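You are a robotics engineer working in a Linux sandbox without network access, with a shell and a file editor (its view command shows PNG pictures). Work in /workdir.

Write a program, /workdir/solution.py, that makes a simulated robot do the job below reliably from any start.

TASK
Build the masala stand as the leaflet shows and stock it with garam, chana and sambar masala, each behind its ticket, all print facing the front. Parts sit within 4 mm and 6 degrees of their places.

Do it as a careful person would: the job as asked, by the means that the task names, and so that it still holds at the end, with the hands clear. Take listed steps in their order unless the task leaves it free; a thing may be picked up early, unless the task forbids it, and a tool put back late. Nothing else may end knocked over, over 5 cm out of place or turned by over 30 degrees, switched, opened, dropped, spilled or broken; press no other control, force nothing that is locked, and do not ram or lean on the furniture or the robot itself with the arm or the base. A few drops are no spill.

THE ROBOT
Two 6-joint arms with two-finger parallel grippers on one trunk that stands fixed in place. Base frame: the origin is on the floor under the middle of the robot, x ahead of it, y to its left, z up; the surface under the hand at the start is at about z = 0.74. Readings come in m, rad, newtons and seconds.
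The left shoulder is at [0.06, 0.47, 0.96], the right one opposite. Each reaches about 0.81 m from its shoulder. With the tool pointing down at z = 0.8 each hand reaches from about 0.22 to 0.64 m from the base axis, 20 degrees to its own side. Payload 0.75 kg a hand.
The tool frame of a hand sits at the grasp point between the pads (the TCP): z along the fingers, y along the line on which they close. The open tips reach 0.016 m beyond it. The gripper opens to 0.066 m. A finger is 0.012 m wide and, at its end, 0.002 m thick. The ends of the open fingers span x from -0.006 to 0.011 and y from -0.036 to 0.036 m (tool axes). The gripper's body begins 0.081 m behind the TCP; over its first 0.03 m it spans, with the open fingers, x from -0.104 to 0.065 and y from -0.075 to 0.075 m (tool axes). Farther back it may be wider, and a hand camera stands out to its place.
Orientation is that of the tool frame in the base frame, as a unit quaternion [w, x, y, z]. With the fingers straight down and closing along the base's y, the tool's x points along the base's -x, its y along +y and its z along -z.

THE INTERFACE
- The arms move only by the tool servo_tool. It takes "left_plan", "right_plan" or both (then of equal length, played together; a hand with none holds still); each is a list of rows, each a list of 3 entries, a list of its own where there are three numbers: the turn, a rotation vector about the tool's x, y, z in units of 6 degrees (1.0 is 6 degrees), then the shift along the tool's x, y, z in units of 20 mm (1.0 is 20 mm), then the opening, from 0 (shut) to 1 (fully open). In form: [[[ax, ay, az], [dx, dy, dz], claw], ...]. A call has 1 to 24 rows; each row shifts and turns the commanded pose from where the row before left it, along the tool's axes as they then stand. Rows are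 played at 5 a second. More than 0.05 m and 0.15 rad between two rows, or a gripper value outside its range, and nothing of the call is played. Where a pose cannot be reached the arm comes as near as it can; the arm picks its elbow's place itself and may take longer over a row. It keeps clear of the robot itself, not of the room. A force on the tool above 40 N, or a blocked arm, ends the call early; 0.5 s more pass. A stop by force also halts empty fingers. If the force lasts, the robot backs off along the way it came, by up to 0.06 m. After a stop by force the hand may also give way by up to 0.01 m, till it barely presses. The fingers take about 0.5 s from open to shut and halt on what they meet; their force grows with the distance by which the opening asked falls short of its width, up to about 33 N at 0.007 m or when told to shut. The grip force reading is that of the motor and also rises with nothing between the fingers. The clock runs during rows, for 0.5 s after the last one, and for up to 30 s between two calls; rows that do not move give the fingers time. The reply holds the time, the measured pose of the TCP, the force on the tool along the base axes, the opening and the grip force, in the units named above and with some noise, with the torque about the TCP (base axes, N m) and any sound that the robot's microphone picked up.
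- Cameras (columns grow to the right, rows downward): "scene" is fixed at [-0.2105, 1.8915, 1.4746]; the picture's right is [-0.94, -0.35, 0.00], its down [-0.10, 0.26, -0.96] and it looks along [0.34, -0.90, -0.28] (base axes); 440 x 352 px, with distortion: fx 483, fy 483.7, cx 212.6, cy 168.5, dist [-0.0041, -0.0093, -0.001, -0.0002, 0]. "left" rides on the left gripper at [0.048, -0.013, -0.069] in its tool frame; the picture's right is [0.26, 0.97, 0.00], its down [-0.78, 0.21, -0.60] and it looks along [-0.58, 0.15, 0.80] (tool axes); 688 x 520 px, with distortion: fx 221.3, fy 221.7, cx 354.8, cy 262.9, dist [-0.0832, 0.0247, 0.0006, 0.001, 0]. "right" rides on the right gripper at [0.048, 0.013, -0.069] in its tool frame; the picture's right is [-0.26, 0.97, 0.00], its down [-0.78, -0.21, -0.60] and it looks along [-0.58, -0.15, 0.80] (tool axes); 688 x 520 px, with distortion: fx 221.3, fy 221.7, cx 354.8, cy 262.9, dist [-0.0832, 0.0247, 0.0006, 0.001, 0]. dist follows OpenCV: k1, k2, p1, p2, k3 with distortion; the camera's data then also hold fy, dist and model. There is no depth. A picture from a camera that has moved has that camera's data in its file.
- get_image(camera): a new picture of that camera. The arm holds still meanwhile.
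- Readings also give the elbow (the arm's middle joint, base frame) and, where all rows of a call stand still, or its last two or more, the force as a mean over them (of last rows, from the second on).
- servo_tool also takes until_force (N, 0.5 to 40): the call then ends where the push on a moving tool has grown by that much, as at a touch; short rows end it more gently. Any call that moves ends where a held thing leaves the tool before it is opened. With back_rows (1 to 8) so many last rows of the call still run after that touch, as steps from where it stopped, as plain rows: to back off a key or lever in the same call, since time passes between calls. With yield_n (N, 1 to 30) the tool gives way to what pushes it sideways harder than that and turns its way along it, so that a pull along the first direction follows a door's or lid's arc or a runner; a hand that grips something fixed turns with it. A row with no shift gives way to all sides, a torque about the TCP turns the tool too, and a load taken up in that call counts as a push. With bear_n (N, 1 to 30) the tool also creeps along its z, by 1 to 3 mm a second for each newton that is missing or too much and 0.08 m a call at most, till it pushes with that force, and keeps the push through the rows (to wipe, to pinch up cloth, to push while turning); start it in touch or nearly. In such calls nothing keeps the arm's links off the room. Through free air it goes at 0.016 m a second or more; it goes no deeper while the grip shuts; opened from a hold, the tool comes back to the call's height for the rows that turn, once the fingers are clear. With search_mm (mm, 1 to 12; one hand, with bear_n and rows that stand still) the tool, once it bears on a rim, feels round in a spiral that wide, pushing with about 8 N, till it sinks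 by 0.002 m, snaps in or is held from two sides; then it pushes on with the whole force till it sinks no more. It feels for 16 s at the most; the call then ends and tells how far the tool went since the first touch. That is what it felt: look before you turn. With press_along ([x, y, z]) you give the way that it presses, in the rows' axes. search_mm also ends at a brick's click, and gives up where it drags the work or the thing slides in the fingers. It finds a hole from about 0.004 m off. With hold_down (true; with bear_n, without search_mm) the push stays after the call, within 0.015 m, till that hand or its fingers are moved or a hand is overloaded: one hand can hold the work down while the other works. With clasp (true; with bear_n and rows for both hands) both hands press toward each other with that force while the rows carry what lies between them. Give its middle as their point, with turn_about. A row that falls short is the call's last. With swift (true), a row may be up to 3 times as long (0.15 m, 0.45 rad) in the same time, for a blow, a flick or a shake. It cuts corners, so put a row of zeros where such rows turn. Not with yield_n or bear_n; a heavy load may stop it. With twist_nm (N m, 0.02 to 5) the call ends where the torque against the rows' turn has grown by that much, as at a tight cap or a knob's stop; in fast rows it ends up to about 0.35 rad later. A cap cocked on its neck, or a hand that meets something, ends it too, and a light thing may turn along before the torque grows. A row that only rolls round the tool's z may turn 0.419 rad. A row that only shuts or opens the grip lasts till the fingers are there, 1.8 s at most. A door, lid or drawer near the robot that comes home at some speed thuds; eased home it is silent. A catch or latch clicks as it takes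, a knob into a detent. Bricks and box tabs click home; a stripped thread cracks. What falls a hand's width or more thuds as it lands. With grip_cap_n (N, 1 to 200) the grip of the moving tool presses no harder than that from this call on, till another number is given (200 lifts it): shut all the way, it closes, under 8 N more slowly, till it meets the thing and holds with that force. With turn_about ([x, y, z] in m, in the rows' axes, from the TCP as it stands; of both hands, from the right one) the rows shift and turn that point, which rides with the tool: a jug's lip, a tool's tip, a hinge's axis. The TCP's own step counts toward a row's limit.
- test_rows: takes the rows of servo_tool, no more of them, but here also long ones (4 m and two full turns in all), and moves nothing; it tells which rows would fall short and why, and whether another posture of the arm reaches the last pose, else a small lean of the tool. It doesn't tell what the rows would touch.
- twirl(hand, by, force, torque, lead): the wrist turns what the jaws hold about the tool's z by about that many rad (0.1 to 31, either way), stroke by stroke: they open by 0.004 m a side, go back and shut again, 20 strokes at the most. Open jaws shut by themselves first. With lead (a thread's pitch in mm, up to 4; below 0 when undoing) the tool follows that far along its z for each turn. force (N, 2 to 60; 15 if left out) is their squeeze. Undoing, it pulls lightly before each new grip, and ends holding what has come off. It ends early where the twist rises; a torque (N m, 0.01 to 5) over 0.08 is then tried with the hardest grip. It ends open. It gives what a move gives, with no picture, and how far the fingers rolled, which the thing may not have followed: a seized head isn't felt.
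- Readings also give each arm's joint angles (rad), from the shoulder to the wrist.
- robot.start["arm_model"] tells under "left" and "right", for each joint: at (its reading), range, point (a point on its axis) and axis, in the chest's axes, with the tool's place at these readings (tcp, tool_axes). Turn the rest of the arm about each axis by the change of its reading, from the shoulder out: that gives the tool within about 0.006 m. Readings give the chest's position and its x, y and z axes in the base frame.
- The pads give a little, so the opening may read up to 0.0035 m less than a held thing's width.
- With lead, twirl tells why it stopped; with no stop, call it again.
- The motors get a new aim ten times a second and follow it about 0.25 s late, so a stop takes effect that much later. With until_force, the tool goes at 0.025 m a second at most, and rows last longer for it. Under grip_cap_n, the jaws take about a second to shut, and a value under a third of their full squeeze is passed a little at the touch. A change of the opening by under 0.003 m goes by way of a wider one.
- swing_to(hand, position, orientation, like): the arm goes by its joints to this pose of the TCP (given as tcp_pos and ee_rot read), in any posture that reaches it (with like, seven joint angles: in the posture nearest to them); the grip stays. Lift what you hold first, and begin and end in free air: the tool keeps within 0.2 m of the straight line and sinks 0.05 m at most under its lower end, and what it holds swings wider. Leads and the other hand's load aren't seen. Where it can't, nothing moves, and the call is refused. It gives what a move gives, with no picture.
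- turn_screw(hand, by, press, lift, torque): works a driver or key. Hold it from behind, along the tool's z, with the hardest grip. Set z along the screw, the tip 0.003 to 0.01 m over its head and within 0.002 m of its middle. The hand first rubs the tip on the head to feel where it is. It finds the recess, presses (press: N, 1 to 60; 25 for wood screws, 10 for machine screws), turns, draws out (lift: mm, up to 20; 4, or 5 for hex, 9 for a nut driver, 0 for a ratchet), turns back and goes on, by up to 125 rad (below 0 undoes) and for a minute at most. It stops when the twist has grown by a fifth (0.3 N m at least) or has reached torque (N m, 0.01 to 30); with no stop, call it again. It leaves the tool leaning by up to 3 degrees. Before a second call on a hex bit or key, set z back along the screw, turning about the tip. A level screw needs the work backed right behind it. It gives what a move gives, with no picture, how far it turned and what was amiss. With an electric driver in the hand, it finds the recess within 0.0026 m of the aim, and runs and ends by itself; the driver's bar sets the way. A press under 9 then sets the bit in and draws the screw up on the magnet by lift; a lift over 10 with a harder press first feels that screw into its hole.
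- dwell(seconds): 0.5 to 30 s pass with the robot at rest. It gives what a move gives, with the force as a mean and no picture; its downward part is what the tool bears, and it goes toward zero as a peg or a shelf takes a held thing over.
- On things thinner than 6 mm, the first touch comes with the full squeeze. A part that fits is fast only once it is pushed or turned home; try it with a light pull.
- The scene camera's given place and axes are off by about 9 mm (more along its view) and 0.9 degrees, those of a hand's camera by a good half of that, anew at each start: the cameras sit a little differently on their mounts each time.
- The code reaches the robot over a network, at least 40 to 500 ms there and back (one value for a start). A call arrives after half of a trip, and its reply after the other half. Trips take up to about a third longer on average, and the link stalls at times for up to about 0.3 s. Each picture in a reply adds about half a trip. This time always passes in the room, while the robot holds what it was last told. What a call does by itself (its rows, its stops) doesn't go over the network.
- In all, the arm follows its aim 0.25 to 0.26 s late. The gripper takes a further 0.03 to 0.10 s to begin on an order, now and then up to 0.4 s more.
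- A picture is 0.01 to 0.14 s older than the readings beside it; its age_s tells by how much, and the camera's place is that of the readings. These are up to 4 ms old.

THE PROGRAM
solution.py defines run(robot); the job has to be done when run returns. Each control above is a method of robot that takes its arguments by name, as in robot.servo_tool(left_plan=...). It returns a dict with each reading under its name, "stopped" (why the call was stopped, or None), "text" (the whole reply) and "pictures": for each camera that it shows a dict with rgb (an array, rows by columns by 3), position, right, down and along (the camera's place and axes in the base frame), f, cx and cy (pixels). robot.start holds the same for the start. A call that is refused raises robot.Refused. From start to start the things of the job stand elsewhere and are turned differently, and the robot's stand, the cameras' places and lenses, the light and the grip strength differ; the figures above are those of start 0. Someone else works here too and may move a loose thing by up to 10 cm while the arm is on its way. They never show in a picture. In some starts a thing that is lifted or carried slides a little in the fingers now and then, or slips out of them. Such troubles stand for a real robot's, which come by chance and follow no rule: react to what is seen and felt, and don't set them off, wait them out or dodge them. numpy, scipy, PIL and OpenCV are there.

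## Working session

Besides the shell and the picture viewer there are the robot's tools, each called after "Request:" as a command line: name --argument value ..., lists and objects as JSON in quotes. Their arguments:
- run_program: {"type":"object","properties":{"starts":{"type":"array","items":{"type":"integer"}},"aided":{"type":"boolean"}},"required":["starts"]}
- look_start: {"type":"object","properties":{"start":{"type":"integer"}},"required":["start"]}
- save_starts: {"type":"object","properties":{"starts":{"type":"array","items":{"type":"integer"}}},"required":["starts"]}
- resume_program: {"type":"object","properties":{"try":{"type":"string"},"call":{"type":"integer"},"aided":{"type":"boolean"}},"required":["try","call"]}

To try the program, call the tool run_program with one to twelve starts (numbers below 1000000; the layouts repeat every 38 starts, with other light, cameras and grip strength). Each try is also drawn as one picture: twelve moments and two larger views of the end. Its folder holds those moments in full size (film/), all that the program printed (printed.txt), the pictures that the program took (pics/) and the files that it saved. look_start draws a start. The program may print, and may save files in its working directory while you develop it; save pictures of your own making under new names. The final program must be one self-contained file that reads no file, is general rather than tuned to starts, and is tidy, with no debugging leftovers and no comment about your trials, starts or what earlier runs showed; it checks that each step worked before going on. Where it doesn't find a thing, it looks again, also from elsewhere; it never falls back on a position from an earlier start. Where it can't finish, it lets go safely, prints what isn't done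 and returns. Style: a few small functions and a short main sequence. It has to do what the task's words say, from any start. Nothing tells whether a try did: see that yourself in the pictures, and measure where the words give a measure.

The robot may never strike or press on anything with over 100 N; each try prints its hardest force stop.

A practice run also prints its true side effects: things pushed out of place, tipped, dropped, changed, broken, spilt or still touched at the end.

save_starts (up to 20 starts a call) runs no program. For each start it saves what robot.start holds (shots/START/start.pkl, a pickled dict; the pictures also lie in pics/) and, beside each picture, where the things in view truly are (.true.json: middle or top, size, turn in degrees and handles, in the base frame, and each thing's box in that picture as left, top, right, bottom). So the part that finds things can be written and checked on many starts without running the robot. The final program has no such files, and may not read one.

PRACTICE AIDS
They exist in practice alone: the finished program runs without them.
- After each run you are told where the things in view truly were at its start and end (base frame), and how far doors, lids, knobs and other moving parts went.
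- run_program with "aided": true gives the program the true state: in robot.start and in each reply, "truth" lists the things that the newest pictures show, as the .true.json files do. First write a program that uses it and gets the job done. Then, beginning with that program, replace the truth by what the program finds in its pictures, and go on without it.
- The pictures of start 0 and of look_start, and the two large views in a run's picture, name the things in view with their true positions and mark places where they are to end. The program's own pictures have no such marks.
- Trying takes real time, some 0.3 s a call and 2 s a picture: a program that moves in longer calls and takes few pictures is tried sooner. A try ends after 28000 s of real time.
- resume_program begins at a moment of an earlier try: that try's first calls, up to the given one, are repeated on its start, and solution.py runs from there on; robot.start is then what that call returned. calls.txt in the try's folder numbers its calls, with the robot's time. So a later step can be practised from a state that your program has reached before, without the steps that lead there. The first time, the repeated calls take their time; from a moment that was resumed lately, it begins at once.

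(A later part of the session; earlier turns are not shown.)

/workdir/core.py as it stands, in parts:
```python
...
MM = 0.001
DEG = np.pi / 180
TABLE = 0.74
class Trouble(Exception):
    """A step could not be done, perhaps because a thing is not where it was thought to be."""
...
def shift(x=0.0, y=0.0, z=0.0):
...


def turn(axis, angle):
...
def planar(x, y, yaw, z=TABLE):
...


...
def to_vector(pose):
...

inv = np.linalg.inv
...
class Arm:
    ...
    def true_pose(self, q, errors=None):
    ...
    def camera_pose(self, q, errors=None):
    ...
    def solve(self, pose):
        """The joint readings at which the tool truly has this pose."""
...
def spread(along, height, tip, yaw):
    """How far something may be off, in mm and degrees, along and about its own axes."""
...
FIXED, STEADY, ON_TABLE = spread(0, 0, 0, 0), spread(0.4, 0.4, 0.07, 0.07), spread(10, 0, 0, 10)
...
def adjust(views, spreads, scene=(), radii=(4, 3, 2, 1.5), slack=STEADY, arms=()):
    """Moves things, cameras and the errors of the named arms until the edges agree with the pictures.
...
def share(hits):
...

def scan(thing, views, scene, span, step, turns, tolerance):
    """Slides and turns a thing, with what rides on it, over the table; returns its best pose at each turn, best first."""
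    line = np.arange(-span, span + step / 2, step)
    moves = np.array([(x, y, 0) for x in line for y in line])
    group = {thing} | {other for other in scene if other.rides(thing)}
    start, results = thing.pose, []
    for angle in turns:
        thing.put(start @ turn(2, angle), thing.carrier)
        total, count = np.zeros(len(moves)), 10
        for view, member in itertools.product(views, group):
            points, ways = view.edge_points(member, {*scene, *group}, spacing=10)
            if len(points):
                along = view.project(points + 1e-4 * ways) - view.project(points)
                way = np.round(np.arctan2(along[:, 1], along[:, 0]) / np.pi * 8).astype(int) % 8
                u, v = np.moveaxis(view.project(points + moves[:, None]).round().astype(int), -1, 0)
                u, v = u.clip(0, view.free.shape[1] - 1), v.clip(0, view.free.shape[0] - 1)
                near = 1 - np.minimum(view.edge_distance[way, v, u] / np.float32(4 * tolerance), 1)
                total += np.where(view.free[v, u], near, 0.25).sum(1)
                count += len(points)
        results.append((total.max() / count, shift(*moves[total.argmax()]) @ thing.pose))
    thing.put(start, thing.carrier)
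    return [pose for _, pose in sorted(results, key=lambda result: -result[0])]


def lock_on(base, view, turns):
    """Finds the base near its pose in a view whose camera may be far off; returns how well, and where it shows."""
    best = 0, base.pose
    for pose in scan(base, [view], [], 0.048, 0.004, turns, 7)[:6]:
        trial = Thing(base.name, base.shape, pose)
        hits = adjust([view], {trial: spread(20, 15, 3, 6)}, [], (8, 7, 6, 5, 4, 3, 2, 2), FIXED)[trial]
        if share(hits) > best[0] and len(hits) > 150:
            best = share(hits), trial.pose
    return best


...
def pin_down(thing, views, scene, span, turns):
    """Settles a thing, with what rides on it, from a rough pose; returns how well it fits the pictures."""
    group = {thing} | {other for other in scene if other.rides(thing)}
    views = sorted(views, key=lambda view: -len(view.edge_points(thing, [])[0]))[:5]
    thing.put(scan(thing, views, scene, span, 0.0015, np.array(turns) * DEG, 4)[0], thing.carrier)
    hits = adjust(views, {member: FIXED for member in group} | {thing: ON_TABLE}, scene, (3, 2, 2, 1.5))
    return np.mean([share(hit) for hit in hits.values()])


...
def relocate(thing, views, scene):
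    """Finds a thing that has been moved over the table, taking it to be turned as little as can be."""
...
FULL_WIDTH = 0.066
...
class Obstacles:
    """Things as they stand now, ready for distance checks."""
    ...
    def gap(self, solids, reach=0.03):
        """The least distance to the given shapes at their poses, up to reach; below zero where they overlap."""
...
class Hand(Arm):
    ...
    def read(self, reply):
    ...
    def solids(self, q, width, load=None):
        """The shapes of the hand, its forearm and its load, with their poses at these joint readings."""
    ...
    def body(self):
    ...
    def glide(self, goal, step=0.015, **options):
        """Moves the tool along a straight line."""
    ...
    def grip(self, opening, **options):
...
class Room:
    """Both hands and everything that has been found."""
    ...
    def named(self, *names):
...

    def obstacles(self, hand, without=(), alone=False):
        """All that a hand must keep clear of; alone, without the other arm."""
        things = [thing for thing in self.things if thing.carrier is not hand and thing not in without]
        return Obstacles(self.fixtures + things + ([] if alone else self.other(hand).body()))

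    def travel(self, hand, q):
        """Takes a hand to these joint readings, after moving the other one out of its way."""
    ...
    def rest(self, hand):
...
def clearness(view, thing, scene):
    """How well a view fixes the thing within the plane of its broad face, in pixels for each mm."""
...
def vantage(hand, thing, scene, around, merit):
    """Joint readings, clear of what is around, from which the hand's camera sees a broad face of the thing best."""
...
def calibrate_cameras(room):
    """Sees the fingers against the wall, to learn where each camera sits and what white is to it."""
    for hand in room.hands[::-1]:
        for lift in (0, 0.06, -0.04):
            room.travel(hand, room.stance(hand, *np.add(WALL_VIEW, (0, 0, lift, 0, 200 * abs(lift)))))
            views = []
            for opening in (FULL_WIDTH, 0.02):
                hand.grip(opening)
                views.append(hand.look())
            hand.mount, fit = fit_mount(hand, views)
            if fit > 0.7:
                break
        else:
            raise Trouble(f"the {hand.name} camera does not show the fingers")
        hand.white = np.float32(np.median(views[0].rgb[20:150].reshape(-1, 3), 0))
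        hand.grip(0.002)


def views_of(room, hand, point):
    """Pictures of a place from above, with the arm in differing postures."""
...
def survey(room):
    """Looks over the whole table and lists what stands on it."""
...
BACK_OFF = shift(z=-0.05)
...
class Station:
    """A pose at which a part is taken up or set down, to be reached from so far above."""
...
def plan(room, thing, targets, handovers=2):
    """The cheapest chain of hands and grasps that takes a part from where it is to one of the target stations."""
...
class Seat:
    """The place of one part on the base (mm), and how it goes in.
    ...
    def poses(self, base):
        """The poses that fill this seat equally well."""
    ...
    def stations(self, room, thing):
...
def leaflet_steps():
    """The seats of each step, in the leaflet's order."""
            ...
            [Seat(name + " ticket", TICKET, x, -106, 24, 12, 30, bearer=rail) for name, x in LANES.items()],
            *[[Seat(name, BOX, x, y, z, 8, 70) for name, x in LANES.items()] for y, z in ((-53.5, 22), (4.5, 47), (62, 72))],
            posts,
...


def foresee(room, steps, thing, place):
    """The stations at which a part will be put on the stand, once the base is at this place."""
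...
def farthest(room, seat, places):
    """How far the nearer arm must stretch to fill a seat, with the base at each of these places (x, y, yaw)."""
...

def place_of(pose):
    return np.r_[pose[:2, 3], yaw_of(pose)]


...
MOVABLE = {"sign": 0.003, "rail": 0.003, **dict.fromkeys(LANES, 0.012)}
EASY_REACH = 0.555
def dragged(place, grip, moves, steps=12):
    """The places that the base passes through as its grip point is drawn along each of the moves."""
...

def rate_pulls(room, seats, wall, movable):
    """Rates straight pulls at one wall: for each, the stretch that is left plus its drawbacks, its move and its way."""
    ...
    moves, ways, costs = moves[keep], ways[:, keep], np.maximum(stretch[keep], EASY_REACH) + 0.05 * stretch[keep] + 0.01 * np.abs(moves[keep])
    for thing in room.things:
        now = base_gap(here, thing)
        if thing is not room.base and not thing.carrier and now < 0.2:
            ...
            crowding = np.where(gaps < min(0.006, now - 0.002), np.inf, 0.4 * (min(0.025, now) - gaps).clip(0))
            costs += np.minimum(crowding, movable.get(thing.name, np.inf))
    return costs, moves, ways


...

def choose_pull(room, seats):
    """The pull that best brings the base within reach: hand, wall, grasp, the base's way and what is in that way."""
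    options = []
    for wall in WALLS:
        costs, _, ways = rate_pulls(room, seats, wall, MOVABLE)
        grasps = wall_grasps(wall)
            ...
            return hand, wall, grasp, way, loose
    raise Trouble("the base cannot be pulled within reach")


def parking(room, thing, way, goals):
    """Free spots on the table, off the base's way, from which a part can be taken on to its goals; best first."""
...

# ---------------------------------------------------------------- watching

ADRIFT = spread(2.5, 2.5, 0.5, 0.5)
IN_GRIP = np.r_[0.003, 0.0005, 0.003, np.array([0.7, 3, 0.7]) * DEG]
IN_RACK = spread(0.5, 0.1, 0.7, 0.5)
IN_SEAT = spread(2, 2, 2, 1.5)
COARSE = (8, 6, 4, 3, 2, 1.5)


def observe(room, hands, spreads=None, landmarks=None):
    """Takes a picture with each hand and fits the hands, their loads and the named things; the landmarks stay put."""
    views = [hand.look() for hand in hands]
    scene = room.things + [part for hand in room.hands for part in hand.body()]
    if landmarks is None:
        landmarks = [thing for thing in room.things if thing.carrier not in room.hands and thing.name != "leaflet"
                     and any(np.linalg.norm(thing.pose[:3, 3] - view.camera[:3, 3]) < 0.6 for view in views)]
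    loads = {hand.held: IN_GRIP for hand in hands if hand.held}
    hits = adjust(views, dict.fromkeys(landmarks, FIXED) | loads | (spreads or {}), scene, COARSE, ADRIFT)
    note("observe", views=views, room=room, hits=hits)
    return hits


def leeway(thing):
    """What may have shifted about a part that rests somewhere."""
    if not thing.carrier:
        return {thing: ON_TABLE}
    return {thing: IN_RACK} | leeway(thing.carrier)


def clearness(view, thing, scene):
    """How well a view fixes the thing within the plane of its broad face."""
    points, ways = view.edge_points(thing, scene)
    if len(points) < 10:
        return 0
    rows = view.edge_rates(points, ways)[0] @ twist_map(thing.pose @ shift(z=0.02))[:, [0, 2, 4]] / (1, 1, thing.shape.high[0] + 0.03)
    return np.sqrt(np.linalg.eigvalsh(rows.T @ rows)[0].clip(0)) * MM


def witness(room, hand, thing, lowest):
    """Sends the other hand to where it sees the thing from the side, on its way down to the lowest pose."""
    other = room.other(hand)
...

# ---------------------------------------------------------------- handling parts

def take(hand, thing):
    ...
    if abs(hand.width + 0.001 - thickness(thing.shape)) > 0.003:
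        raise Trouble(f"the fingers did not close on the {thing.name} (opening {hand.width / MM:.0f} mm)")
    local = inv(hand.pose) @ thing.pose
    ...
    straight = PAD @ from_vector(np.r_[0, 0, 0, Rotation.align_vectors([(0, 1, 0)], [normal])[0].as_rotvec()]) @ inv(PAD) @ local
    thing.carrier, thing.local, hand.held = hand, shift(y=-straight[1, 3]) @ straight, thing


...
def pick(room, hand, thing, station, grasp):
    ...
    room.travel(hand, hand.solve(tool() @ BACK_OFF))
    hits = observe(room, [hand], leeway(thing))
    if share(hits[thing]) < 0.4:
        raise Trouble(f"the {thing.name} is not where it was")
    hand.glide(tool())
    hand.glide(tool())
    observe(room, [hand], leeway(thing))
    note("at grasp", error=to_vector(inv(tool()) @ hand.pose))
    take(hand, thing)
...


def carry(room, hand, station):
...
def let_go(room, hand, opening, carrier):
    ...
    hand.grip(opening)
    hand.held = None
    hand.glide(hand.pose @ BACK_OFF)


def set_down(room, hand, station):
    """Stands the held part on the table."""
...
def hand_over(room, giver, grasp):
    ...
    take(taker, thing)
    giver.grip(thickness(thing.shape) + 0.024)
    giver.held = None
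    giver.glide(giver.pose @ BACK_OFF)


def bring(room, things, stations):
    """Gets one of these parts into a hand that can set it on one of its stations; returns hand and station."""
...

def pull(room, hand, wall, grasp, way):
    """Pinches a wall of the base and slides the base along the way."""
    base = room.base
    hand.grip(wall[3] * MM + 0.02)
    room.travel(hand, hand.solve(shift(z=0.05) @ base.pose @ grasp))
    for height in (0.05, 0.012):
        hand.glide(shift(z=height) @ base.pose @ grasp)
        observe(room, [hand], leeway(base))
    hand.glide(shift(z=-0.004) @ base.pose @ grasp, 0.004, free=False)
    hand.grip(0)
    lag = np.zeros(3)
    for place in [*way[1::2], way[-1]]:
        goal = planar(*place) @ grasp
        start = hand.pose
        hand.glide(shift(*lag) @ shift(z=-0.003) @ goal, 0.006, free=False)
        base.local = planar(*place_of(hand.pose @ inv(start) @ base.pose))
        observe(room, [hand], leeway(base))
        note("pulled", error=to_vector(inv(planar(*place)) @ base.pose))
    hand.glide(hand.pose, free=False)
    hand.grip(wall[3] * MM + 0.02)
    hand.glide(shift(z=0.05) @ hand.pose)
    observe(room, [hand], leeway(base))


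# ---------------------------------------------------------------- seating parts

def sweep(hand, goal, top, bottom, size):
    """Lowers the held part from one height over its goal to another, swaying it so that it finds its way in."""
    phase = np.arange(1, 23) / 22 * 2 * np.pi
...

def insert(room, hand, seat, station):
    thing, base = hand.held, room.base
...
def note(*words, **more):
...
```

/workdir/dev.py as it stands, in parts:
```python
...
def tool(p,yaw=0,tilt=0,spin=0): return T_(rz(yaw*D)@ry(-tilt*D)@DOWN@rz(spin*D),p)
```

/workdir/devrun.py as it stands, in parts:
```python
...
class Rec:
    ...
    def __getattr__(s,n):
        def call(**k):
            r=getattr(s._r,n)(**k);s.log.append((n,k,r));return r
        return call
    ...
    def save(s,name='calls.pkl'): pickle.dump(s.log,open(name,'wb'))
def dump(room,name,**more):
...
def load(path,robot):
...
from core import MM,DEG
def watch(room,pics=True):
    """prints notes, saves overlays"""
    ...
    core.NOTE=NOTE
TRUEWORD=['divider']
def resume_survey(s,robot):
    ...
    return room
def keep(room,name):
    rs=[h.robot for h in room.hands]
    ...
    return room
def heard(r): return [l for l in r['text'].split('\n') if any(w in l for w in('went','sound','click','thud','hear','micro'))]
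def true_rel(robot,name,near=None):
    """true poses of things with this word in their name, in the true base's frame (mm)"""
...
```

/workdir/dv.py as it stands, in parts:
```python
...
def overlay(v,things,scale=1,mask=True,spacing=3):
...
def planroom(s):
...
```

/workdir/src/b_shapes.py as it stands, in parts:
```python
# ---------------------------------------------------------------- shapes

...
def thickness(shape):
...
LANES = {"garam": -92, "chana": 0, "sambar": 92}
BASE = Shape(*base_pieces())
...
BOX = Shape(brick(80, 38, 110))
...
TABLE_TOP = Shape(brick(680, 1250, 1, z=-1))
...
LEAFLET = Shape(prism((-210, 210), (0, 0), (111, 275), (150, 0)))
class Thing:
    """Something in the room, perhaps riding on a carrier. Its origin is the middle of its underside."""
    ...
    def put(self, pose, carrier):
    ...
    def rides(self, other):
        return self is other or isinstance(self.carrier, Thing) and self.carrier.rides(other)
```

```bash
cd /workdir; python - <<'E'
def sub(f,a,b):
    s=open(f).read();assert s.count(a)==1,(f,a,s.count(a));open(f,'w').write(s.replace(a,b))
def cut(f,a,b,new):
    s=open(f).read();i=s.index(a);j=s.index(b,i) if b else len(s);open(f,'w').write(s[:i]+new+s[j:])
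sub('src/e_fit.py','''def scan(thing, views, scene, span, step, turns, tolerance):
    """Slides and turns a thing, with what rides on it, over the table; returns its best pose at each turn, best first."""
    line = np.arange(-span, span + step / 2, step)
    moves = np.array([(x, y, 0) for x in line for y in line])
    group = {thing} | {other for other in scene if other.rides(thing)}
    start, results = thing.pose, []
    for angle in turns:
        thing.put(start @ turn(2, angle), thing.carrier)
''','''def scan(thing, views, scene, span, step, turns, tolerance):
    """Slides and turns a thing, with what rides on it, over the table or in the grip; returns its best pose at each turn, best first."""
    start, results = thing.pose, []
    plane = start @ thing.pivot @ turn(0, np.pi / 2 * isinstance(thing.carrier, Arm))
    line = np.arange(-span, span + step / 2, step)
    moves = np.array([(x, y, 0) for x in line for y in line]) @ plane[:3, :3].T
    group = thing.group(scene)
    for angle in turns:
        thing.put(plane @ turn(2, angle) @ inv(plane) @ start, thing.carrier)
''')
sub('src/f_find.py','''    group = {thing} | {other for other in scene if other.rides(thing)}
''','')
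sub('src/f_find.py','''{member: FIXED for member in group} | {thing: ON_TABLE}''','''dict.fromkeys(thing.group(scene), FIXED) | {thing: ON_TABLE}''')
sub('src/b_shapes.py','''        return self is other or isinstance(self.carrier, Thing) and self.carrier.rides(other)
''','''        return self is other or isinstance(self.carrier, Thing) and self.carrier.rides(other)

    def group(self, things):
        """Itself and those of the things that ride on it."""
        return [self] + [other for other in things if other.rides(self) and other is not self]
''')
sub('src/e_fit.py','''def lock_on(''','''def best_fit(thing, views, scene, trials):
    """Fits a thing from each trial (pose, spread, head start) with the cameras held, and keeps the best; returns its share."""
    fits = []
    for pose, freedom, bonus in trials:
        thing.put(pose, thing.carrier)
        hits = adjust(views, dict.fromkeys(thing.group(scene), FIXED) | {thing: freedom}, scene, (4, 3, 2, 1.5), FIXED)
        fit = share(sum(hits.values(), []))
        fits.append((fit + bonus, fit, thing.local))
    _, fit, thing.local = max(fits, key=lambda option: option[0])
    return fit


def lock_on(''')
cut('src/k_act.py','# ------','# ---------------------------------------------------------------- handling parts','''# ---------------------------------------------------------------- watching

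ADRIFT = spread(2.5, 2.5, 0.5, 0.5)
IN_GRIP = np.r_[0.003, 0.0005, 0.003, np.array([0.7, 3, 0.7]) * DEG]
IN_RACK = spread(0.5, 0.1, 0.7, 0.5)
COARSE = (8, 6, 4, 3, 2, 1.5)


def align(room, views, spreads, landmarks):
    """Fits the cameras and the named things to the pictures, while the landmarks stay put."""
    if landmarks is None:
        landmarks = [thing for thing in room.things if thing.carrier not in room.hands and thing.shape is not LEAFLET
                     and any(np.linalg.norm(thing.pose[:3, 3] - view.camera[:3, 3]) < 0.6 for view in views)]
    hits = adjust(views, dict.fromkeys(landmarks, FIXED) | spreads, room.scene(), COARSE, ADRIFT)
    for view in views:
        view.drift, view.slack = view.camera @ inv(view.arm.camera_pose(view.q)), np.zeros(6)
    return hits


def second_guess(room, thing, views, freedom, span):
    """Keeps the pose of a thing unless a wider search finds one that fits clearly better; returns how well it fits."""
    others = scan(thing, views, room.scene(), span, span / 8, np.arange(-24, 25, 3) * DEG, 5)[:2]
    return best_fit(thing, views, room.scene(), [(thing.pose, FIXED, 0.08)] + [(pose, freedom, 0) for pose in others])


def observe(room, hands, spreads=None, landmarks=None):
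    """Takes a picture with each hand, and fits the hands, their loads and the named things to them."""
    views = [hand.look() for hand in hands]
    loads = [hand.held for hand in hands if hand.held]
    hits = align(room, views, dict.fromkeys(loads, IN_GRIP) | (spreads or {}), landmarks)
    note("observe", views=views, room=room, hits=hits)
    for thing in loads:
        before = thing.local
        fit = second_guess(room, thing, views, IN_GRIP, 0.016)
        note("slid", before=before, thing=thing, fit=fit)
    return hits


def leeway(thing):
    """What may have shifted about a part that rests somewhere."""
    if not thing.carrier:
        return {thing: ON_TABLE}
    return {thing: IN_RACK} | leeway(thing.carrier)


def check_place(room, hands, thing):
    """Looks whether a resting part, or what it rests in, is still where it was."""
    lowest, before = [*leeway(thing)][-1], thing.pose
    observe(room, hands, leeway(thing))
    fit = second_guess(room, lowest, [hand.view for hand in hands], ON_TABLE, 0.024)
    note(f"place {thing.name} {fit:.2f}", error=to_vector(inv(before) @ thing.pose))
    if fit < 0.42:
        raise Trouble(f"the {lowest.name} is not where it was", lowest)
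    if np.linalg.norm(thing.pose[:3, 3] - before[:3, 3]) > 0.008:
        raise Trouble(f"the {lowest.name} has shifted")


def find_again(room, thing):
    """Looks from above for a thing that has been moved."""
    views = [view for hand in room.hands if not hand.held for view in views_of(room, hand, thing.pose[:3, 3])]
    align(room, views, {}, [other for other in room.things if not other.rides(thing) and other.carrier not in room.hands and other.shape is not LEAFLET])
    before = thing.pose
    found = relocate(thing, views, room.things)
    note(f"relocated {thing.name} {found}", error=to_vector(inv(before) @ thing.pose), views_all=views)
    if not found:
        raise Trouble(f"the {thing.name} is not to be seen", thing)


def watchers(room, hand, lowest):
    """The hands that watch a held part go down to this pose. If its own camera sees too little, the other one is sent to look."""
    thing, other = hand.held, room.other(hand)
    own = clearness(hand.look(), thing, [])
    note(f"own {own:.2f}")
    if own > 4:
        return [hand]
    low = Thing(thing.name, thing.shape, shift(z=0.01) @ lowest)
    later = [Thing("hand", *solid) for solid in hand.solids(hand.solve(low.pose @ inv(thing.local)), hand.width)]
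    scene = [each for each in room.things if each is not thing] + later
    around = Obstacles(room.fixtures + room.things + later + hand.body())
    score, q = vantage(other, low, scene, around, lambda *sight: min(clearness(*sight), 2.5))
    note(f"witness {score:.2f}")
    if q is not other.q:
        room.travel(other, q)
    return room.hands


''')
sub('src/h_room.py','''    def obstacles(self''','''    def scene(self):
        """All that may hide something from a camera."""
        return self.things + self.fixtures[1:] + [part for hand in self.hands for part in hand.body()]

    def obstacles(self''')
sub('src/k_act.py','''(opening {hand.width / MM:.0f} mm)")''','''(opening {hand.width / MM:.0f} mm)", thing)''')
sub('src/k_act.py','''    thing.carrier, thing.local, hand.held = hand,''','''    if thing.carrier is None or isinstance(thing.carrier, Thing):
        thing.rested = thing.carrier, thing.local
    thing.carrier, thing.local, hand.held = hand,''')
sub('src/k_act.py','''    hits = observe(room, [hand], leeway(thing))
    if share(hits[thing]) < 0.4:
        raise Trouble(f"the {thing.name} is not where it was")
    hand.glide(tool())
    hand.glide(tool())
    observe(room, [hand], leeway(thing))
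''','''    check_place(room, [hand], thing)
    hand.glide(tool())
    hand.glide(tool())
    check_place(room, [hand], thing)
''')
sub('src/k_act.py','''    hand.grip(opening)
    hand.held = None
''','''    hand.held = None
    hand.grip(opening)
''')
sub('src/k_act.py','''    giver.grip(thickness(thing.shape) + 0.024)
    giver.held = None
''','''    giver.held = None
    giver.grip(thickness(thing.shape) + 0.024)
''')
cut('src/k_act.py','def pull(',None,'''def pull(room, hand, wall, grasp, way):
    """Pinches a wall of the base and slides the base along the way."""
    base = room.base
    hand.grip(wall[3] * MM + 0.02)
    room.travel(hand, hand.solve(shift(z=0.05) @ base.pose @ grasp))
    check_place(room, [hand], base)
    hand.glide(shift(z=0.012) @ base.pose @ grasp)
    check_place(room, [hand], base)
    hand.glide(shift(z=-0.004) @ base.pose @ grasp, 0.004, free=False)
    hand.grip(0)
    lag = np.zeros(3)
    for place in [*way[1::2], way[-1]]:
        goal, start = planar(*place) @ grasp, hand.pose
        stopped = hand.glide(shift(*lag) @ shift(z=-0.003) @ goal, 0.006, free=False)
        base.local = planar(*place_of(hand.pose @ inv(start) @ base.pose))
        observe(room, [hand], leeway(base))
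        second_guess(room, base, [hand.view], ON_TABLE, 0.024)
        lag = (lag + 0.7 * (goal - base.pose @ grasp)[:3, 3] * (1, 1, 0)).clip(-0.03, 0.03)
        note("pulled", error=to_vector(inv(planar(*place)) @ base.pose))
        if stopped or hand.width < 0.006:
            break
    hand.glide(hand.pose, free=False)
    hand.grip(wall[3] * MM + 0.02)
    hand.glide(shift(z=0.05) @ hand.pose)
    check_place(room, [hand], base)


''')
cut('src/l_seat.py','def insert(',None,'''def lower(room, hand, seat, eyes):
    """Lowers the held part into its seat in short steps, looking and swaying it where it catches."""
    thing, base = hand.held, room.base
    goal = lambda height=0: seat.goal(base, thing.pose) @ shift(x=seat.lead * (height > seat.depth - 0.008))
    error = lambda: to_vector(inv(goal()) @ thing.pose)
    look = lambda: observe(room, eyes, {seat.bearer.part: spread(0.5, 0, 0, 0.2)} if seat.bearer else {}, base.group(room.things))
    hand.glide(goal(1) @ shift(z=seat.depth + 0.007) @ inv(thing.local))
    look()
    note("hover", error=error())
    stuck = 0
    while stuck < 5:
        height = error()[2]
        if height < seat.drop + (0.0045 if stuck else 0.002):
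            return
        if stuck:
            sweep(hand, goal(height), height + 0.001, height - 0.007, 0.002 + 0.0005 * stuck)
        else:
            hand.glide(goal(height) @ shift(z=max(height - 0.009, seat.drop - 0.003)) @ inv(thing.local), 0.003, free=False)
        note("sweep" if stuck else "down", error=error())
        stuck = stuck + 1 if error()[2] > height - 0.004 else 0
        if stuck:
            look()
            note("stuck", error=error())
    hand.glide(shift(z=seat.rise - height) @ hand.pose)
    raise Trouble(f"the {thing.name} does not go in")


def check_seated(room, seat, thing, eyes):
    """Looks where a part that was let go has come to rest."""
    observe(room, eyes, landmarks=[other for other in room.base.group(room.things) if other is not thing])
    goal = seat.goal(room.base, thing.pose)
    loose = spread(3, 3, 3, 3)
    trials = [(goal, spread(1.5, 0, 0, 1), 0.1), (goal, loose, 0), (thing.pose, loose, 0)]
    fit = best_fit(thing, [hand.view for hand in eyes], room.scene(), trials)
    middle = shift(z=thing.shape.high[2] / 2)
    error = to_vector(inv(goal @ middle) @ thing.pose @ middle)
    note(f"left {fit:.2f}", error=error)
    if fit < 0.4 or np.linalg.norm(error[:3]) > 0.0038 or np.linalg.norm(error[3:]) > 5.5 * DEG:
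        raise Trouble(f"the {thing.name} does not sit in its place")


def fill(room, seat, steps):
    """Brings a part to its seat and sets it in."""
    taken = [other.part for step in steps for other in step]
    spare = [thing for thing in room.named(seat.name) if thing not in taken]
    hand, station = bring(room, [thing for thing in spare if thing.carrier is room.base] or spare, lambda thing: seat.stations(room, thing))
    thing, opening = hand.held, station.opening(inv(hand.held.local), 0)
    carry(room, hand, station)
    eyes = watchers(room, hand, station.pose)
    check_place(room, eyes, room.base)
    note("above", error=to_vector(inv(seat.goal(room.base, thing.pose)) @ thing.pose))
    lower(room, hand, seat, eyes)
    let_go(room, hand, opening, room.base)
    check_seated(room, seat, thing, eyes)
    seat.part = thing


''')
sub('src/j_stand.py','''[Seat(name, BOX, x, y, z, 8, 70) for name, x in LANES.items()] for y, z in ((-53.5, 22), (4.5, 47), (62, 72))],''',
'''[Seat(name, BOX, x, y, z, depth, depth + 14) for name, x in LANES.items()]
              for y, z, depth in ((-53.5, 22, 65), (4.5, 47, 62), (62, 72, 52))],''')
sub('src/j_stand.py','''def place_of(''','''def stretch_at(room, steps, places):
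    return np.max([farthest(room, seat, np.atleast_2d(places)) for step in steps for seat in step], 0)


def place_of(''')
cut('src/j_stand.py','def rate_pulls(','    for thing in room.things:\n        now','''def rate_pulls(room, steps, wall):
    """Rates straight pulls at one wall: for each, the stretch that is left plus its drawbacks, and the base's way."""
    here = place_of(room.base.pose)
    moves = np.array([complex(x, y) for x in np.arange(-0.33, 0.01, 0.01) for y in np.arange(-0.1, 0.101, 0.01)])
    ways = dragged(here, complex(*wall[:2]) * MM, moves)
    stretch = stretch_at(room, steps, ways[-1])
    front = ways[-1, :, 0] - np.abs(np.c_[np.cos(ways[-1, :, 2]), np.sin(ways[-1, :, 2])]) @ BASE.high[:2]
    overhang = (room.table.pose[0, 3] + TABLE_TOP.low[0] - front).clip(0)
    costs = np.maximum(stretch, EASY_REACH) + 0.05 * stretch + 0.01 * np.abs(moves) + 0.25 * overhang
    keep = (overhang < 0.025) & (front > 0.235) & (stretch < stretch_at(room, steps, here) - 0.006)
    ways, costs = ways[:, keep], costs[keep]
''')
sub('src/j_stand.py','''movable.get(thing.name, np.inf))
    return costs, moves, ways''','''MOVABLE.get(thing.name, np.inf))
    return costs, ways''')
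sub('src/j_stand.py','''def choose_pull(room, seats):
    """The pull that best brings the base within reach: hand, wall, grasp, the base's way and what is in that way."""''','''def choose_pull(room, steps):
    """The pull that best brings the base within reach: hand, wall, grasp, the base's way and what is in that way; or None."""''')
sub('src/j_stand.py','costs, _, ways = rate_pulls(room, seats, wall, MOVABLE)','costs, ways = rate_pulls(room, steps, wall)')
sub('src/j_stand.py','''    raise Trouble("the base cannot be pulled within reach")
''','')
open('src/m_job.py','w').write('''# ---------------------------------------------------------------- the job

def recover(room, thing):
    """Draws empty hands back from what they are near, and looks for a thing that has gone astray."""
    for hand in room.hands:
        if not hand.held and room.obstacles(hand).gap(hand.solids(hand.q, hand.width)) < 0.02:
            hand.grip(min(max(hand.opening, hand.width + 0.02), FULL_WIDTH))
            hand.glide(hand.pose @ BACK_OFF)
    if thing and thing.carrier not in room.hands:
        if not thing.carrier and thing.pose[2, 3] > TABLE + 0.001:
            thing.carrier, thing.local = thing.rested
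        find_again(room, [*leeway(thing)][-1])


def persist(room, step, *arguments):
    """Does a step, and starts it over after a fresh look when something goes wrong."""
    trouble = None
    for _ in range(5):
        try:
            if trouble:
                recover(room, trouble.thing)
            return step(room, *arguments)
        except Trouble as newest:
            note("TROUBLE " + str(newest))
            trouble = newest
    raise trouble


def park(room, thing, way, steps):
    """Stands a part aside, off the base's way."""
    spots = parking(room, thing, way, foresee(room, steps, thing, way[-1]))[:30]
    set_down(room, *bring(room, [thing], lambda _: [Station(room, thing, spot) for spot in spots]))


def place_base(room, steps):
    """Draws the base to where the arms reach all its seats, clearing its way first."""
    for _ in range(4):
        choice = stretch_at(room, steps, place_of(room.base.pose)) > EASY_REACH + 0.015 and choose_pull(room, steps)
        note(f"stretch {stretch_at(room, steps, place_of(room.base.pose))[0]:.3f}")
        if not choice:
            return
        hand, wall, grasp, way, loose = choice
        note(f"pull {hand.name} {wall} to {way[-1]} {stretch_at(room, steps, way[-1])[0]:.3f} {[thing.name for thing in loose]}")
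        for thing in loose:
            persist(room, park, thing, way, steps)
        pull(room, hand, wall, grasp, way)


def build(room, steps):
    for step in steps:
        for seat in sorted(step, key=lambda seat: -farthest(room, seat, place_of(room.base.pose)[None])[0]):
            if not seat.part:
                note("seat", seat=seat)
                persist(room, fill, seat, steps)
''')
E
cat > devrun_new.py <<'E'
E
rm devrun_new.py
python - <<'E'
s=open('/workdir/devrun.py').read()
i=s.index('def watch(');j=s.index("TRUEWORD=[")
s=s[:i]+'''def fmt(e): return ' '.join(f'{x:.1f}' for x in e[:3]*1e3)+' | '+' '.join(f'{x:.1f}' for x in e[3:]/DEG)
def watch(room,steps=None,pics=True):
    """prints notes, saves overlays"""
    import dv;n=[0];t0=time.time();known=[]
    def NOTE(what,views=(),hits=None,error=None,chain=None,seat=None,before=None,thing=None,fit=None,views_all=None,**k):
        robot=room.hands[0].robot;s=f'{len(robot.log)-1:3d} {what}'
        if what=='slid':
            if np.abs(before-thing.local).max()<1e-4: return
            s+=f' {thing.name} {fit:.2f} '+fmt(core.to_vector(core.inv(thing.pivot)@core.inv(before)@thing.local@thing.pivot))
        if seat:
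            TRUEWORD[0]=seat.name.split()[-1];s=f'{len(robot.log)-1:3d} ==== {seat.name} {seat.local[:2,3]*1e3} t={time.time()-t0:.0f}';keep(room,f'k{len(robot.log)-1}',steps)
        if views_all is not None and what!='surveyed':
            for k,view in enumerate(views_all): cv2.imwrite(f'r{len(robot.log)-1:04d}_{k}.jpg',dv.overlay(view,room.things,1,False,6)[::-1,::-1,::-1])
        if views: n[0]+=1;s=f'{len(robot.log)-1:3d} o{n[0]}'
        for view in views:
            if pics: cv2.imwrite(f'o{n[0]:03d}{view.arm.name[0]}.jpg',dv.overlay(view,room.things,1,False,6)[::-1,::-1,::-1])
            d=core.to_vector(core.inv(view.arm.true_pose(view.q))@view.arm.pose)*1e3
            s+=f' {view.arm.name[0]} d{np.linalg.norm(d[:3]):.0f}/{np.linalg.norm(d[3:]):.0f}'
        if hits: s+=' '+' '.join(f'{t.name[:4]}{"*"*(t.carrier in room.hands)}:{core.share(h):.2f}/{len(h)}' for t,h in hits.items() if t.carrier in room.hands or t.name=='base' and len(h)>20 or len(h)>40 and core.share(h)<.45)
        if error is not None: s+=' '+fmt(error)
        if chain: s+=' '+' '.join(f'({(g@core.PAD)[0,3]*1e3:.0f},{(g@core.PAD)[2,3]*1e3:.0f},{np.degrees(np.arccos(-g[2,2])):.0f},cam{"up" if g[2,0]>0 else "dn"})' for h,g in chain)
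        if error is not None: s+=' '+' '.join(f'{h.name[0]}:w{h.width*1e3:.1f} F'+','.join(f'{x:.0f}' for x in h.force) for h in room.hands if h.held or h.opening==0)
        if what.split()[0] in('hover','left','stuck') and robot.log[-1][2].get('truth'): s+='  TRUE '+true_rel(robot,TRUEWORD[0])
        if what.startswith('TROUBLE'): s+=' || '+' '.join(str(r['stopped'])+str(heard(r)) for _,_,r in robot.log[-3:] if r.get('stopped') or heard(r))
        print(s,flush=True)
    core.NOTE=NOTE
'''+s[j:]
i=s.index('def keep(');j=s.index("def heard(")
s=s[:i]+'''def keep(room,name,steps=None):
    import copy
    saved=[(h.robot,h.reply,h.view) for h in room.hands]
    for h in room.hands:
        h.robot=None;h.reply=None;h.view=None
    names={id(v):k for k,v in vars(core).items() if isinstance(v,core.Shape)}
    class P(pickle.Pickler):
        def persistent_id(s,o): return names.get(id(o)) if isinstance(o,core.Shape) else None
    P(open(name+'.pkl','wb')).dump((room,steps))
    for h,r in zip(room.hands,saved): h.robot,h.reply,h.view=r
def fetch(path,robot):
    class U(pickle.Unpickler):
        def persistent_load(s,k): return getattr(core,k)
    room,steps=U(open('/workdir/runs/'+path+'.pkl','rb')).load()
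    for h in room.hands: h.robot=robot
    return room,steps
'''+s[j:]
s=s.replace("r=getattr(s._r,n)(**k);s.log.append((n,k,r));return r","""r=getattr(s._r,n)(**k);s.log.append((n,k,{a:b for a,b in r.items() if a!='pictures'}))
            if r.get('stopped') or heard(r): print(len(s.log)-1,'!!',r.get('stopped'),heard(r),flush=True)
            return r""")
open('/workdir/devrun.py','w').write(s)
E
cat > solution.py <<'E'
import sys,time; sys.path.insert(0,'/workdir')
from core import *
from devrun import *
def run(robot):
    robot=Rec(robot);room=Room(robot);steps=leaflet_steps();watch(room,steps)
    try:
        survey(room)
        keep(room,f'k{len(robot.log)-1}',steps)
        persist(room,place_base,steps)
        build(room,steps)
        for h in room.hands: room.rest(h)
        print('DONE')
    except Exception: traceback.print_exc(file=sys.stdout)
    robot.save()
    print(' '*2500)
E
sh build.sh
cat > t24.py <<'E'
from dv import *
import sys
def label(p): return ''.join(h.name[0] for h,g in p.chain)+(f'/{p.source.askew}' if p.source and p.source.askew else '')
for s in map(int,sys.argv[1:]):
    room=planroom(s);steps=leaflet_steps();t0=time.time();F=lambda:stretch_at(room,steps,place_of(room.base.pose))[0]
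    msg=f'{s}: {F():.3f}'
    for n in range(4):
        choice=F()>EASY_REACH+.015 and choose_pull(room,steps)
        if not choice: break
        hand,wall,grasp,way,loose=choice
        msg+=f' -> {stretch_at(room,steps,way[-1])[0]:.3f} {hand.name[0]}'
        for t in loose:
            spots=parking(room,t,way,foresee(room,steps,t,way[-1]))[:30]
            p=plan(room,t,[Station(room,t,x) for x in spots]) if len(spots) else None
            msg+=f' {t.name}:'+(p and label(p) or 'FAIL')
            if p and p.chain: t.local=p.target.pose
        room.base.local=planar(*way[-1])
    msg+=f' ({time.time()-t0:.0f}s) |';t0=time.time()
    for step in steps:
        for seat in sorted(step,key=lambda x:-farthest(room,x,place_of(room.base.pose)[None])[0]):
            p=min((plan(room,t,seat.stations(room,t)) for t in room.named(seat.name) if t.carrier is not room.base),key=lambda o:o.cost)
            msg+=' '+label(p) if p.chain else f' [{seat.name} {p.thing.pose[:2,3]*1e3}]'
            p.thing.put(seat.poses(room.base)[0],room.base);seat.part=p.thing
        msg+=','
    print(msg,f'({time.time()-t0:.0f}s)',flush=True)
E
(OMP_NUM_THREADS=1 timeout 570 python t24.py $(seq 0 2 37) > f0.txt 2>&1 &) ; OMP_NUM_THREADS=1 timeout 570 python t24.py $(seq 1 2 37) > f1.txt 2>&1; sleep 5; cat f0.txt f1.txt | sort -n
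```

```text
0: 0.721 -> 0.554 r sign:r rail:r chana:l (5s) | r r rl r, r, r r r, l l l, l l lr, r l lr, r r, r, (12s)
1: 0.721 -> 0.575 l sign:l rail:l -> 0.564 r (4s) | r r rl rl, l, r r r, l l l, l l l, lr/-10 [chana [511.6 415.8]] rl, r rl, l, (17s)
2: 0.685 -> 0.555 l sign:l rail:r chana:l (4s) | r rl rl rl, [rail [ 340. -290.]], r r rl, l l l, l l l, l [chana [775.2 207. ]] rl, r rl, l, (12s)
3: 0.687 -> 0.547 r sign:r rail:l (3s) | r r r r, l, r r r, r lr l, r/-10 lr lr, lr lr lr, r r, r, (12s)
4: 0.692 -> 0.554 l sign:l rail:r (3s) | r r r rl, r, r r r, l l l, l l l, lr l/20 rl, r rl, l, (12s)
5: 0.734 -> 0.566 l sign:l rail:r (3s) | r r rl rl, r, r r r, l l l, l l rl, lr/-10 l/10 [garam [705.6 360.3]], r rl, l, (14s)
6: 0.683 -> 0.548 r sign:r rail:l (3s) | r r r r, l, r r r, l l l, l l l, rl lr lr, r r, r, (12s)
7: 0.677 -> 0.553 r sign:l rail:r (3s) | r r r r, r, r r r, l l l, l l l, l l rl, rl rl, l, (12s)
8: 0.792 -> 0.557 l sign:l rail:r (3s) | r r r r, r, r r r, l l l, l l l, l l rl, rl r, l, (12s)
9: 0.738 -> 0.548 r sign:r rail:l sambar:l (4s) | rlr r r r, l, r r r, r l l, r l l, lr lr/10 lr, r r, r, (12s)
10: 0.685 -> 0.560 r sign:r rail:l (3s) | r r rl r, l, r r r, l l l, l l l, r lrl lr, r r, r, (12s)
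11: 0.715 -> 0.582 r sign:r rail:FAIL -> 0.574 l -> 0.566 l chana:l (6s) | r rl r rl, [rail [326.1 -17.2]], r r rl, l r l, l l l, l/10 [garam [485.  252.4]] l, r r, r, (19s)
12: 0.688 -> 0.557 l sign:l rail:r (3s) | r r rl rl, r, r r l, l l l, l l l, lr l/10 rl, r rl, l, (12s)
13: 0.675 -> 0.555 l sign:l rail:l (3s) | r r r rl, l, r r r, l l l, l l l, l lrl/28 rl, r rl, l, (12s)
14: 0.759 -> 0.554 l sign:l rail:r (3s) | rl r r r, r, l r r, l l l, l l l, l l/20 rl, rl r, l, (13s)
15: 0.690 -> 0.556 r sign:r rail:l (3s) | r r rl r, l, r r r, l l l, l l l/10, lrl r lr, r r, r, (12s)
16: 0.703 -> 0.555 r sign:r rail:r (3s) | r r r r, r, r r r, l l l, l l l, l r lr/-10, r r, r, (12s)
17: 0.754 -> 0.581 r sign:r rail:l (4s) | rlr rlr rl r, [rail [520. 595.]], [garam ticket [ 436.6 -257.2]] [chana ticket [ 476.5 -254.5]] rl, l l l, r l l, lr lr/10 l, r r, r, (13s)
18: 0.718 -> 0.556 r sign:r rail:l (3s) | rlr r r r, l, r r r, lr l l, lr lr l/10, rlr lr/-10 lr, r r, r, (12s)
19: 0.663 -> 0.551 l sign:l rail:r (3s) | r r rl rl, r, r r r, l l l, l l l, l l rl, r rl, l, (11s)
20: 0.815 -> 0.555 r sign:r rail:r (3s) | r r r r, r, r r r, lr r l, lr r/10 lr, r/-28 lr [sambar [653.   30.1]], r r, r, (11s)
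21: 0.695 -> 0.552 r sign:r rail:l (3s) | r r rl r, l, r r r, l l l, l l l, r l lr, r r, r, (12s)
22: 0.679 -> 0.556 l sign:l rail:r (3s) | r r rl rl, r, r r rlr, l l l, l l l, l l rl, r rl, l, (12s)
23: 0.701 -> 0.555 l sign:l rail:lr (4s) | r rl rl rl, [rail [ 500. -365.]], r l l, l l l, l l l, lr l rl, r rl, l, (12s)
24: 0.685 -> 0.554 r sign:r rail:l (3s) | r r r r, l, r r r, r l l, l l lr, l lrl lr, r r, r, (12s)
25: 0.746 -> 0.562 r sign:r rail:r (3s) | rlr r r r, r, r r r, r lr l, lr lr lr, lr/-10 lr lr/-10, r r, r, (13s)
26: 0.728 -> 0.509 l sign:l rail:l (3s) | rl rl r r, l, l rl r, l l l, l l l, l l rl, rl rl, l, (12s)
27: 0.733 -> 0.559 r sign:l rail:r (3s) | rlr rl rl rl, [rail [ 440. -470.]], rl rl rl, l l l, l l l, rl l l, r r, l, (12s)
28: 0.731 -> 0.575 r sign:r rail:l (3s) | rlr rl r r, l, rl rl r, l l l, r l l, lr lr lr, r r, r, (12s)
29: 0.711 -> 0.552 l sign:l rail:r (3s) | r r r rl, r, r rlr r, l l l, l l r, l l l/-10, r rl, l, (11s)
30: 0.691 -> 0.555 r sign:r rail:l (3s) | r r rl r, l, r r r, l l l, r l l, [garam [441.8 195.9]] l lr, r r, r, (15s)
31: 0.765 -> 0.554 r sign:r rail:l (3s) | rlr r r r, l, r r r, r l l, lr lr l, lr lr lr, r r, r, (11s)
32: 0.700 -> 0.544 l sign:l rail:r (3s) | r r rl rl, r, r r r, l l l, l l l, l l rl, r rl, l, (10s)
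33: 0.699 -> 0.559 l sign:l rail:r (3s) | r r r rl, r, r r r, l l l, l l l, l l rl, r rl, l, (10s)
34: 0.720 -> 0.567 r sign:l rail:l (2s) | rlr rl rl rl, l, rl rl rl, l l l, l l l, r [chana [315.6 299. ]] l, r r, l, (17s)
35: 0.687 -> 0.548 l sign:l rail:r (2s) | r rl rl rl, rlr, r l l, l l l, l l l, l l rl, r rl, l, (10s)
36: 0.701 -> 0.577 r sign:r rail:r -> 0.567 r chana:l (4s) | r r r r, r, r r r, l l l, l l lr/20, r lr [sambar [734.2 117.2]], r r, r, (10s)
37: 0.669 -> 0.555 l sign:l rail:r (2s) | r r rl rl, r, r r r, l l l, l l l, l l rl, r rl, l, (10s)
```

Request:
run_program --starts '[3,7,8,19]' --aided true

```text
start 3: the program ran to its end; ended at 661 s after 309 calls; force stops 0; side effects: none; picture: runs/028_start3/film.png
truly, at the start (base frame, m): stepped stand base middle [0.589, -0.082, 0.78], turned 167.0 degrees; lane divider middle [0.573, -0.286, 0.802], turned -89.0 degrees; lane divider middle [0.574, -0.322, 0.802], turned -89.0 degrees; lane divider middle [0.574, -0.358, 0.802], turned -89.0 degrees; lane divider middle [0.575, -0.394, 0.802], turned -89.0 degrees; header post middle [0.476, -0.475, 0.838], turned -101.0 degrees; header post middle [0.525, -0.485, 0.838], turned -101.0 degrees; header sign middle [0.341, -0.033, 0.775], turned -88.0 degrees; ticket rail middle [0.271, -0.09, 0.75], turned -90.0 degrees; price ticket middle [0.339, -0.379, 0.767], turned -58.0 degrees; price ticket middle [0.373, -0.358, 0.767], turned -58.0 degrees; price ticket middle [0.305, -0.4, 0.767], turned -58.0 degrees; organic chana masala box middle [0.483, 0.436, 0.795], turned 27.0 degrees; organic garam masala box middle [0.348, 0.426, 0.795], turned 129.0 degrees; organic sambar masala box middle [0.358, 0.306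, 0.795], turned -81.0 degrees; organic garam masala box middle [0.458, 0.169, 0.795], turned -100.0 degrees
truly, at the end (base frame, m): stepped stand base middle [0.396, -0.111, 0.78], turned -177.0 degrees; lane divider middle [0.259, -0.12, 0.808], turned -177.0 degrees; lane divider middle [0.35, -0.115, 0.808], turned -177.0 degrees; lane divider middle [0.442, -0.111, 0.808], turned -177.0 degrees; lane divider middle [0.534, -0.106, 0.808], turned -177.0 degrees; header post middle [0.476, -0.475, 0.838], turned -101.0 degrees; header post middle [0.525, -0.485, 0.838], turned -101.0 degrees; header sign middle [0.462, -0.584, 0.775], turned 165.0 degrees; ticket rail middle [0.278, 0.236, 0.75], turned 90.0 degrees; price ticket middle [0.339, -0.379, 0.767], turned -58.0 degrees; price ticket middle [0.373, -0.358, 0.767], turned -58.0 degrees; price ticket middle [0.305, -0.4, 0.767], turned -58.0 degrees; organic chana masala box middle [0.483, 0.436, 0.795], turned 27.0 degrees; organic garam masala box middle [0.348, 0.426, 0.795], turned 129.0 degrees; organic sambar masala box middle [0.358, 0.306, 0.795], turned -81.0 degrees; organic garam masala box middle [0.458, 0.169, 0.795], turned -100.0 degrees

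start 7: the program ran to its end; ended at 1604 s after 830 calls; force stops 1, the hardest at 40 N; side effects: ms garam2 broken; ms garam2 is still touched; picture: runs/028_start7/film.png
truly, at the start (base frame, m): stepped stand base middle [0.573, 0.022, 0.78], turned 13.0 degrees; lane divider middle [0.523, -0.176, 0.802], turned -90.0 degrees; lane divider middle [0.523, -0.212, 0.802], turned -90.0 degrees; lane divider middle [0.523, -0.248, 0.802], turned -90.0 degrees; lane divider middle [0.523, -0.284, 0.802], turned -90.0 degrees; header post middle [0.589, -0.398, 0.838], turned -90.0 degrees; header post middle [0.639, -0.399, 0.838], turned -90.0 degrees; header sign middle [0.339, 0.025, 0.775], turned -81.0 degrees; ticket rail middle [0.271, 0.017, 0.75], turned -91.0 degrees; price ticket middle [0.328, -0.259, 0.767], turned -88.0 degrees; price ticket middle [0.368, -0.257, 0.767], turned -88.0 degrees; price ticket middle [0.288, -0.26, 0.767], turned -88.0 degrees; organic chana masala box middle [0.305, 0.334, 0.795], turned 112.0 degrees; organic garam masala box middle [0.302, 0.473, 0.795], turned -102.0 degrees; organic sambar masala box middle [0.443, 0.468, 0.795], turned -122.0 degrees; organic garam masala box middle [0.438, 0.328, 0.795], turned -90.0 degrees
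truly, at the end (base frame, m): stepped stand base middle [0.411, 0.094, 0.78], turned -3.0 degrees; lane divider middle [0.548, 0.088, 0.808], turned -3.0 degrees; lane divider middle [0.456, 0.093, 0.808], turned -3.0 degrees; lane divider middle [0.365, 0.098, 0.808], turned -3.0 degrees; lane divider middle [0.273, 0.101, 0.808], turned -3.0 degrees; header post middle [0.589, -0.398, 0.838], turned -90.0 degrees; header post middle [0.639, -0.399, 0.838], turned -90.0 degrees; header sign middle [0.467, 0.603, 0.775], turned -1.0 degrees; ticket rail middle [0.406, -0.011, 0.766], turned -3.0 degrees; price ticket middle [0.315, -0.008, 0.785], turned -3.0 degrees; price ticket middle [0.407, -0.011, 0.785], turned -3.0 degrees; price ticket middle [0.498, -0.016, 0.785], turned -3.0 degrees; organic chana masala box middle [0.409, 0.038, 0.817], turned -3.0 degrees; organic garam masala box middle [0.319, 0.102, 0.842], turned -2.0 degrees; organic sambar masala box middle [0.502, 0.033, 0.817], turned -3.0 degrees; organic garam masala box middle [0.316, 0.045, 0.817], turned -4.0 degrees

start 8: the program ran to its end; ended at 989 s after 423 calls; force stops 0; side effects: none; picture: runs/028_start8/film.png
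truly, at the start (base frame, m): stepped stand base middle [0.613, 0.024, 0.78], turned -12.0 degrees; lane divider middle [0.554, -0.184, 0.802], turned -86.0 degrees; lane divider middle [0.556, -0.22, 0.802], turned -86.0 degrees; lane divider middle [0.559, -0.256, 0.802], turned -86.0 degrees; lane divider middle [0.561, -0.291, 0.802], turned -86.0 degrees; header post middle [0.567, -0.385, 0.838], turned -112.0 degrees; header post middle [0.613, -0.404, 0.838], turned -112.0 degrees; header sign middle [0.361, 0.038, 0.775], turned -100.0 degrees; ticket rail middle [0.285, 0.062, 0.75], turned -92.0 degrees; price ticket middle [0.369, -0.257, 0.767], turned -104.0 degrees; price ticket middle [0.408, -0.266, 0.767], turned -104.0 degrees; price ticket middle [0.33, -0.247, 0.767], turned -104.0 degrees; organic chana masala box middle [0.291, 0.366, 0.795], turned 74.0 degrees; organic garam masala box middle [0.443, 0.29, 0.795], turned -103.0 degrees; organic sambar masala box middle [0.542, 0.52, 0.795], turned -127.0 degrees; organic garam masala box middle [0.432, 0.43, 0.795], turned 175.0 degrees
truly, at the end (base frame, m): stepped stand base middle [0.499, 0.03, 0.78], turned 4.0 degrees; lane divider middle [0.453, 0.028, 0.808], turned 4.0 degrees; lane divider middle [0.361, 0.022, 0.808], turned 4.0 degrees; lane divider middle [0.545, 0.035, 0.808], turned 4.0 degrees; lane divider middle [0.272, 0.015, 0.796], turned 4.0 degrees; header post middle [0.567, -0.385, 0.838], turned -112.0 degrees; header post middle [0.613, -0.404, 0.838], turned -112.0 degrees; ticket rail middle [0.492, -0.531, 0.75], turned 180.0 degrees; price ticket middle [0.369, -0.257, 0.767], turned -104.0 degrees; price ticket middle [0.408, -0.266, 0.767], turned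 -104.0 degrees; price ticket middle [0.33, -0.247, 0.767], turned -104.0 degrees; organic garam masala box middle [0.443, 0.29, 0.795], turned -103.0 degrees; organic sambar masala box middle [0.546, 0.26, 0.795], turned -127.0 degrees; organic chana masala box middle [0.643, 0.273, 0.795], turned 119.0 degrees; organic garam masala box middle [0.406, -0.433, 0.795], turned -87.0 degrees; organic biryani masala box middle [0.375, 0.3, 0.795], turned -92.0 degrees

start 19: the program ran to its end; ended at 1409 s after 699 calls; force stops 0; side effects: ms garam0 is still touched; picture: runs/028_start19/film.png
truly, at the start (base frame, m): stepped stand base middle [0.518, 0.095, 0.78], turned -91.0 degrees; lane divider middle [0.604, -0.125, 0.802], turned -97.0 degrees; lane divider middle [0.599, -0.161, 0.802], turned -97.0 degrees; lane divider middle [0.595, -0.197, 0.802], turned -97.0 degrees; lane divider middle [0.59, -0.232, 0.802], turned -97.0 degrees; header post middle [0.513, -0.31, 0.838], turned -90.0 degrees; header post middle [0.563, -0.31, 0.838], turned -90.0 degrees; header sign middle [0.349, 0.099, 0.775], turned -93.0 degrees; ticket rail middle [0.288, 0.078, 0.75], turned -90.0 degrees; price ticket middle [0.367, -0.208, 0.767], turned -69.0 degrees; price ticket middle [0.404, -0.194, 0.767], turned -69.0 degrees; price ticket middle [0.33, -0.222, 0.767], turned -69.0 degrees; organic chana masala box middle [0.299, 0.319, 0.795], turned 51.0 degrees; organic garam masala box middle [0.581, 0.567, 0.795], turned -145.0 degrees; organic sambar masala box middle [0.358, 0.468, 0.795], turned -137.0 degrees; organic garam masala box middle [0.454, 0.42, 0.795], turned 68.0 degrees
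truly, at the end (base frame, m): stepped stand base middle [0.367, 0.082, 0.78], turned -92.0 degrees; lane divider middle [0.373, 0.22, 0.808], turned -92.0 degrees; lane divider middle [0.364, -0.056, 0.808], turned -92.0 degrees; lane divider middle [0.367, 0.037, 0.808], turned -92.0 degrees; lane divider middle [0.37, 0.129, 0.808], turned -92.0 degrees; header post middle [0.513, -0.31, 0.838], turned -90.0 degrees; header post middle [0.563, -0.31, 0.838], turned -90.0 degrees; header sign middle [0.439, 0.654, 0.775], turned -1.0 degrees; ticket rail middle [0.26, 0.087, 0.766], turned -92.0 degrees; price ticket middle [0.263, 0.179, 0.785], turned -92.0 degrees; price ticket middle [0.261, 0.087, 0.785], turned -92.0 degrees; price ticket middle [0.257, -0.006, 0.785], turned -92.0 degrees; organic chana masala box middle [0.313, 0.085, 0.817], turned -93.0 degrees; organic garam masala box middle [0.373, 0.184, 0.922], turned -95.0 degrees; organic sambar masala box middle [0.367, -0.012, 0.842], turned -92.0 degrees; organic garam masala box middle [0.318, 0.177, 0.817], turned -93.0 degrees
```

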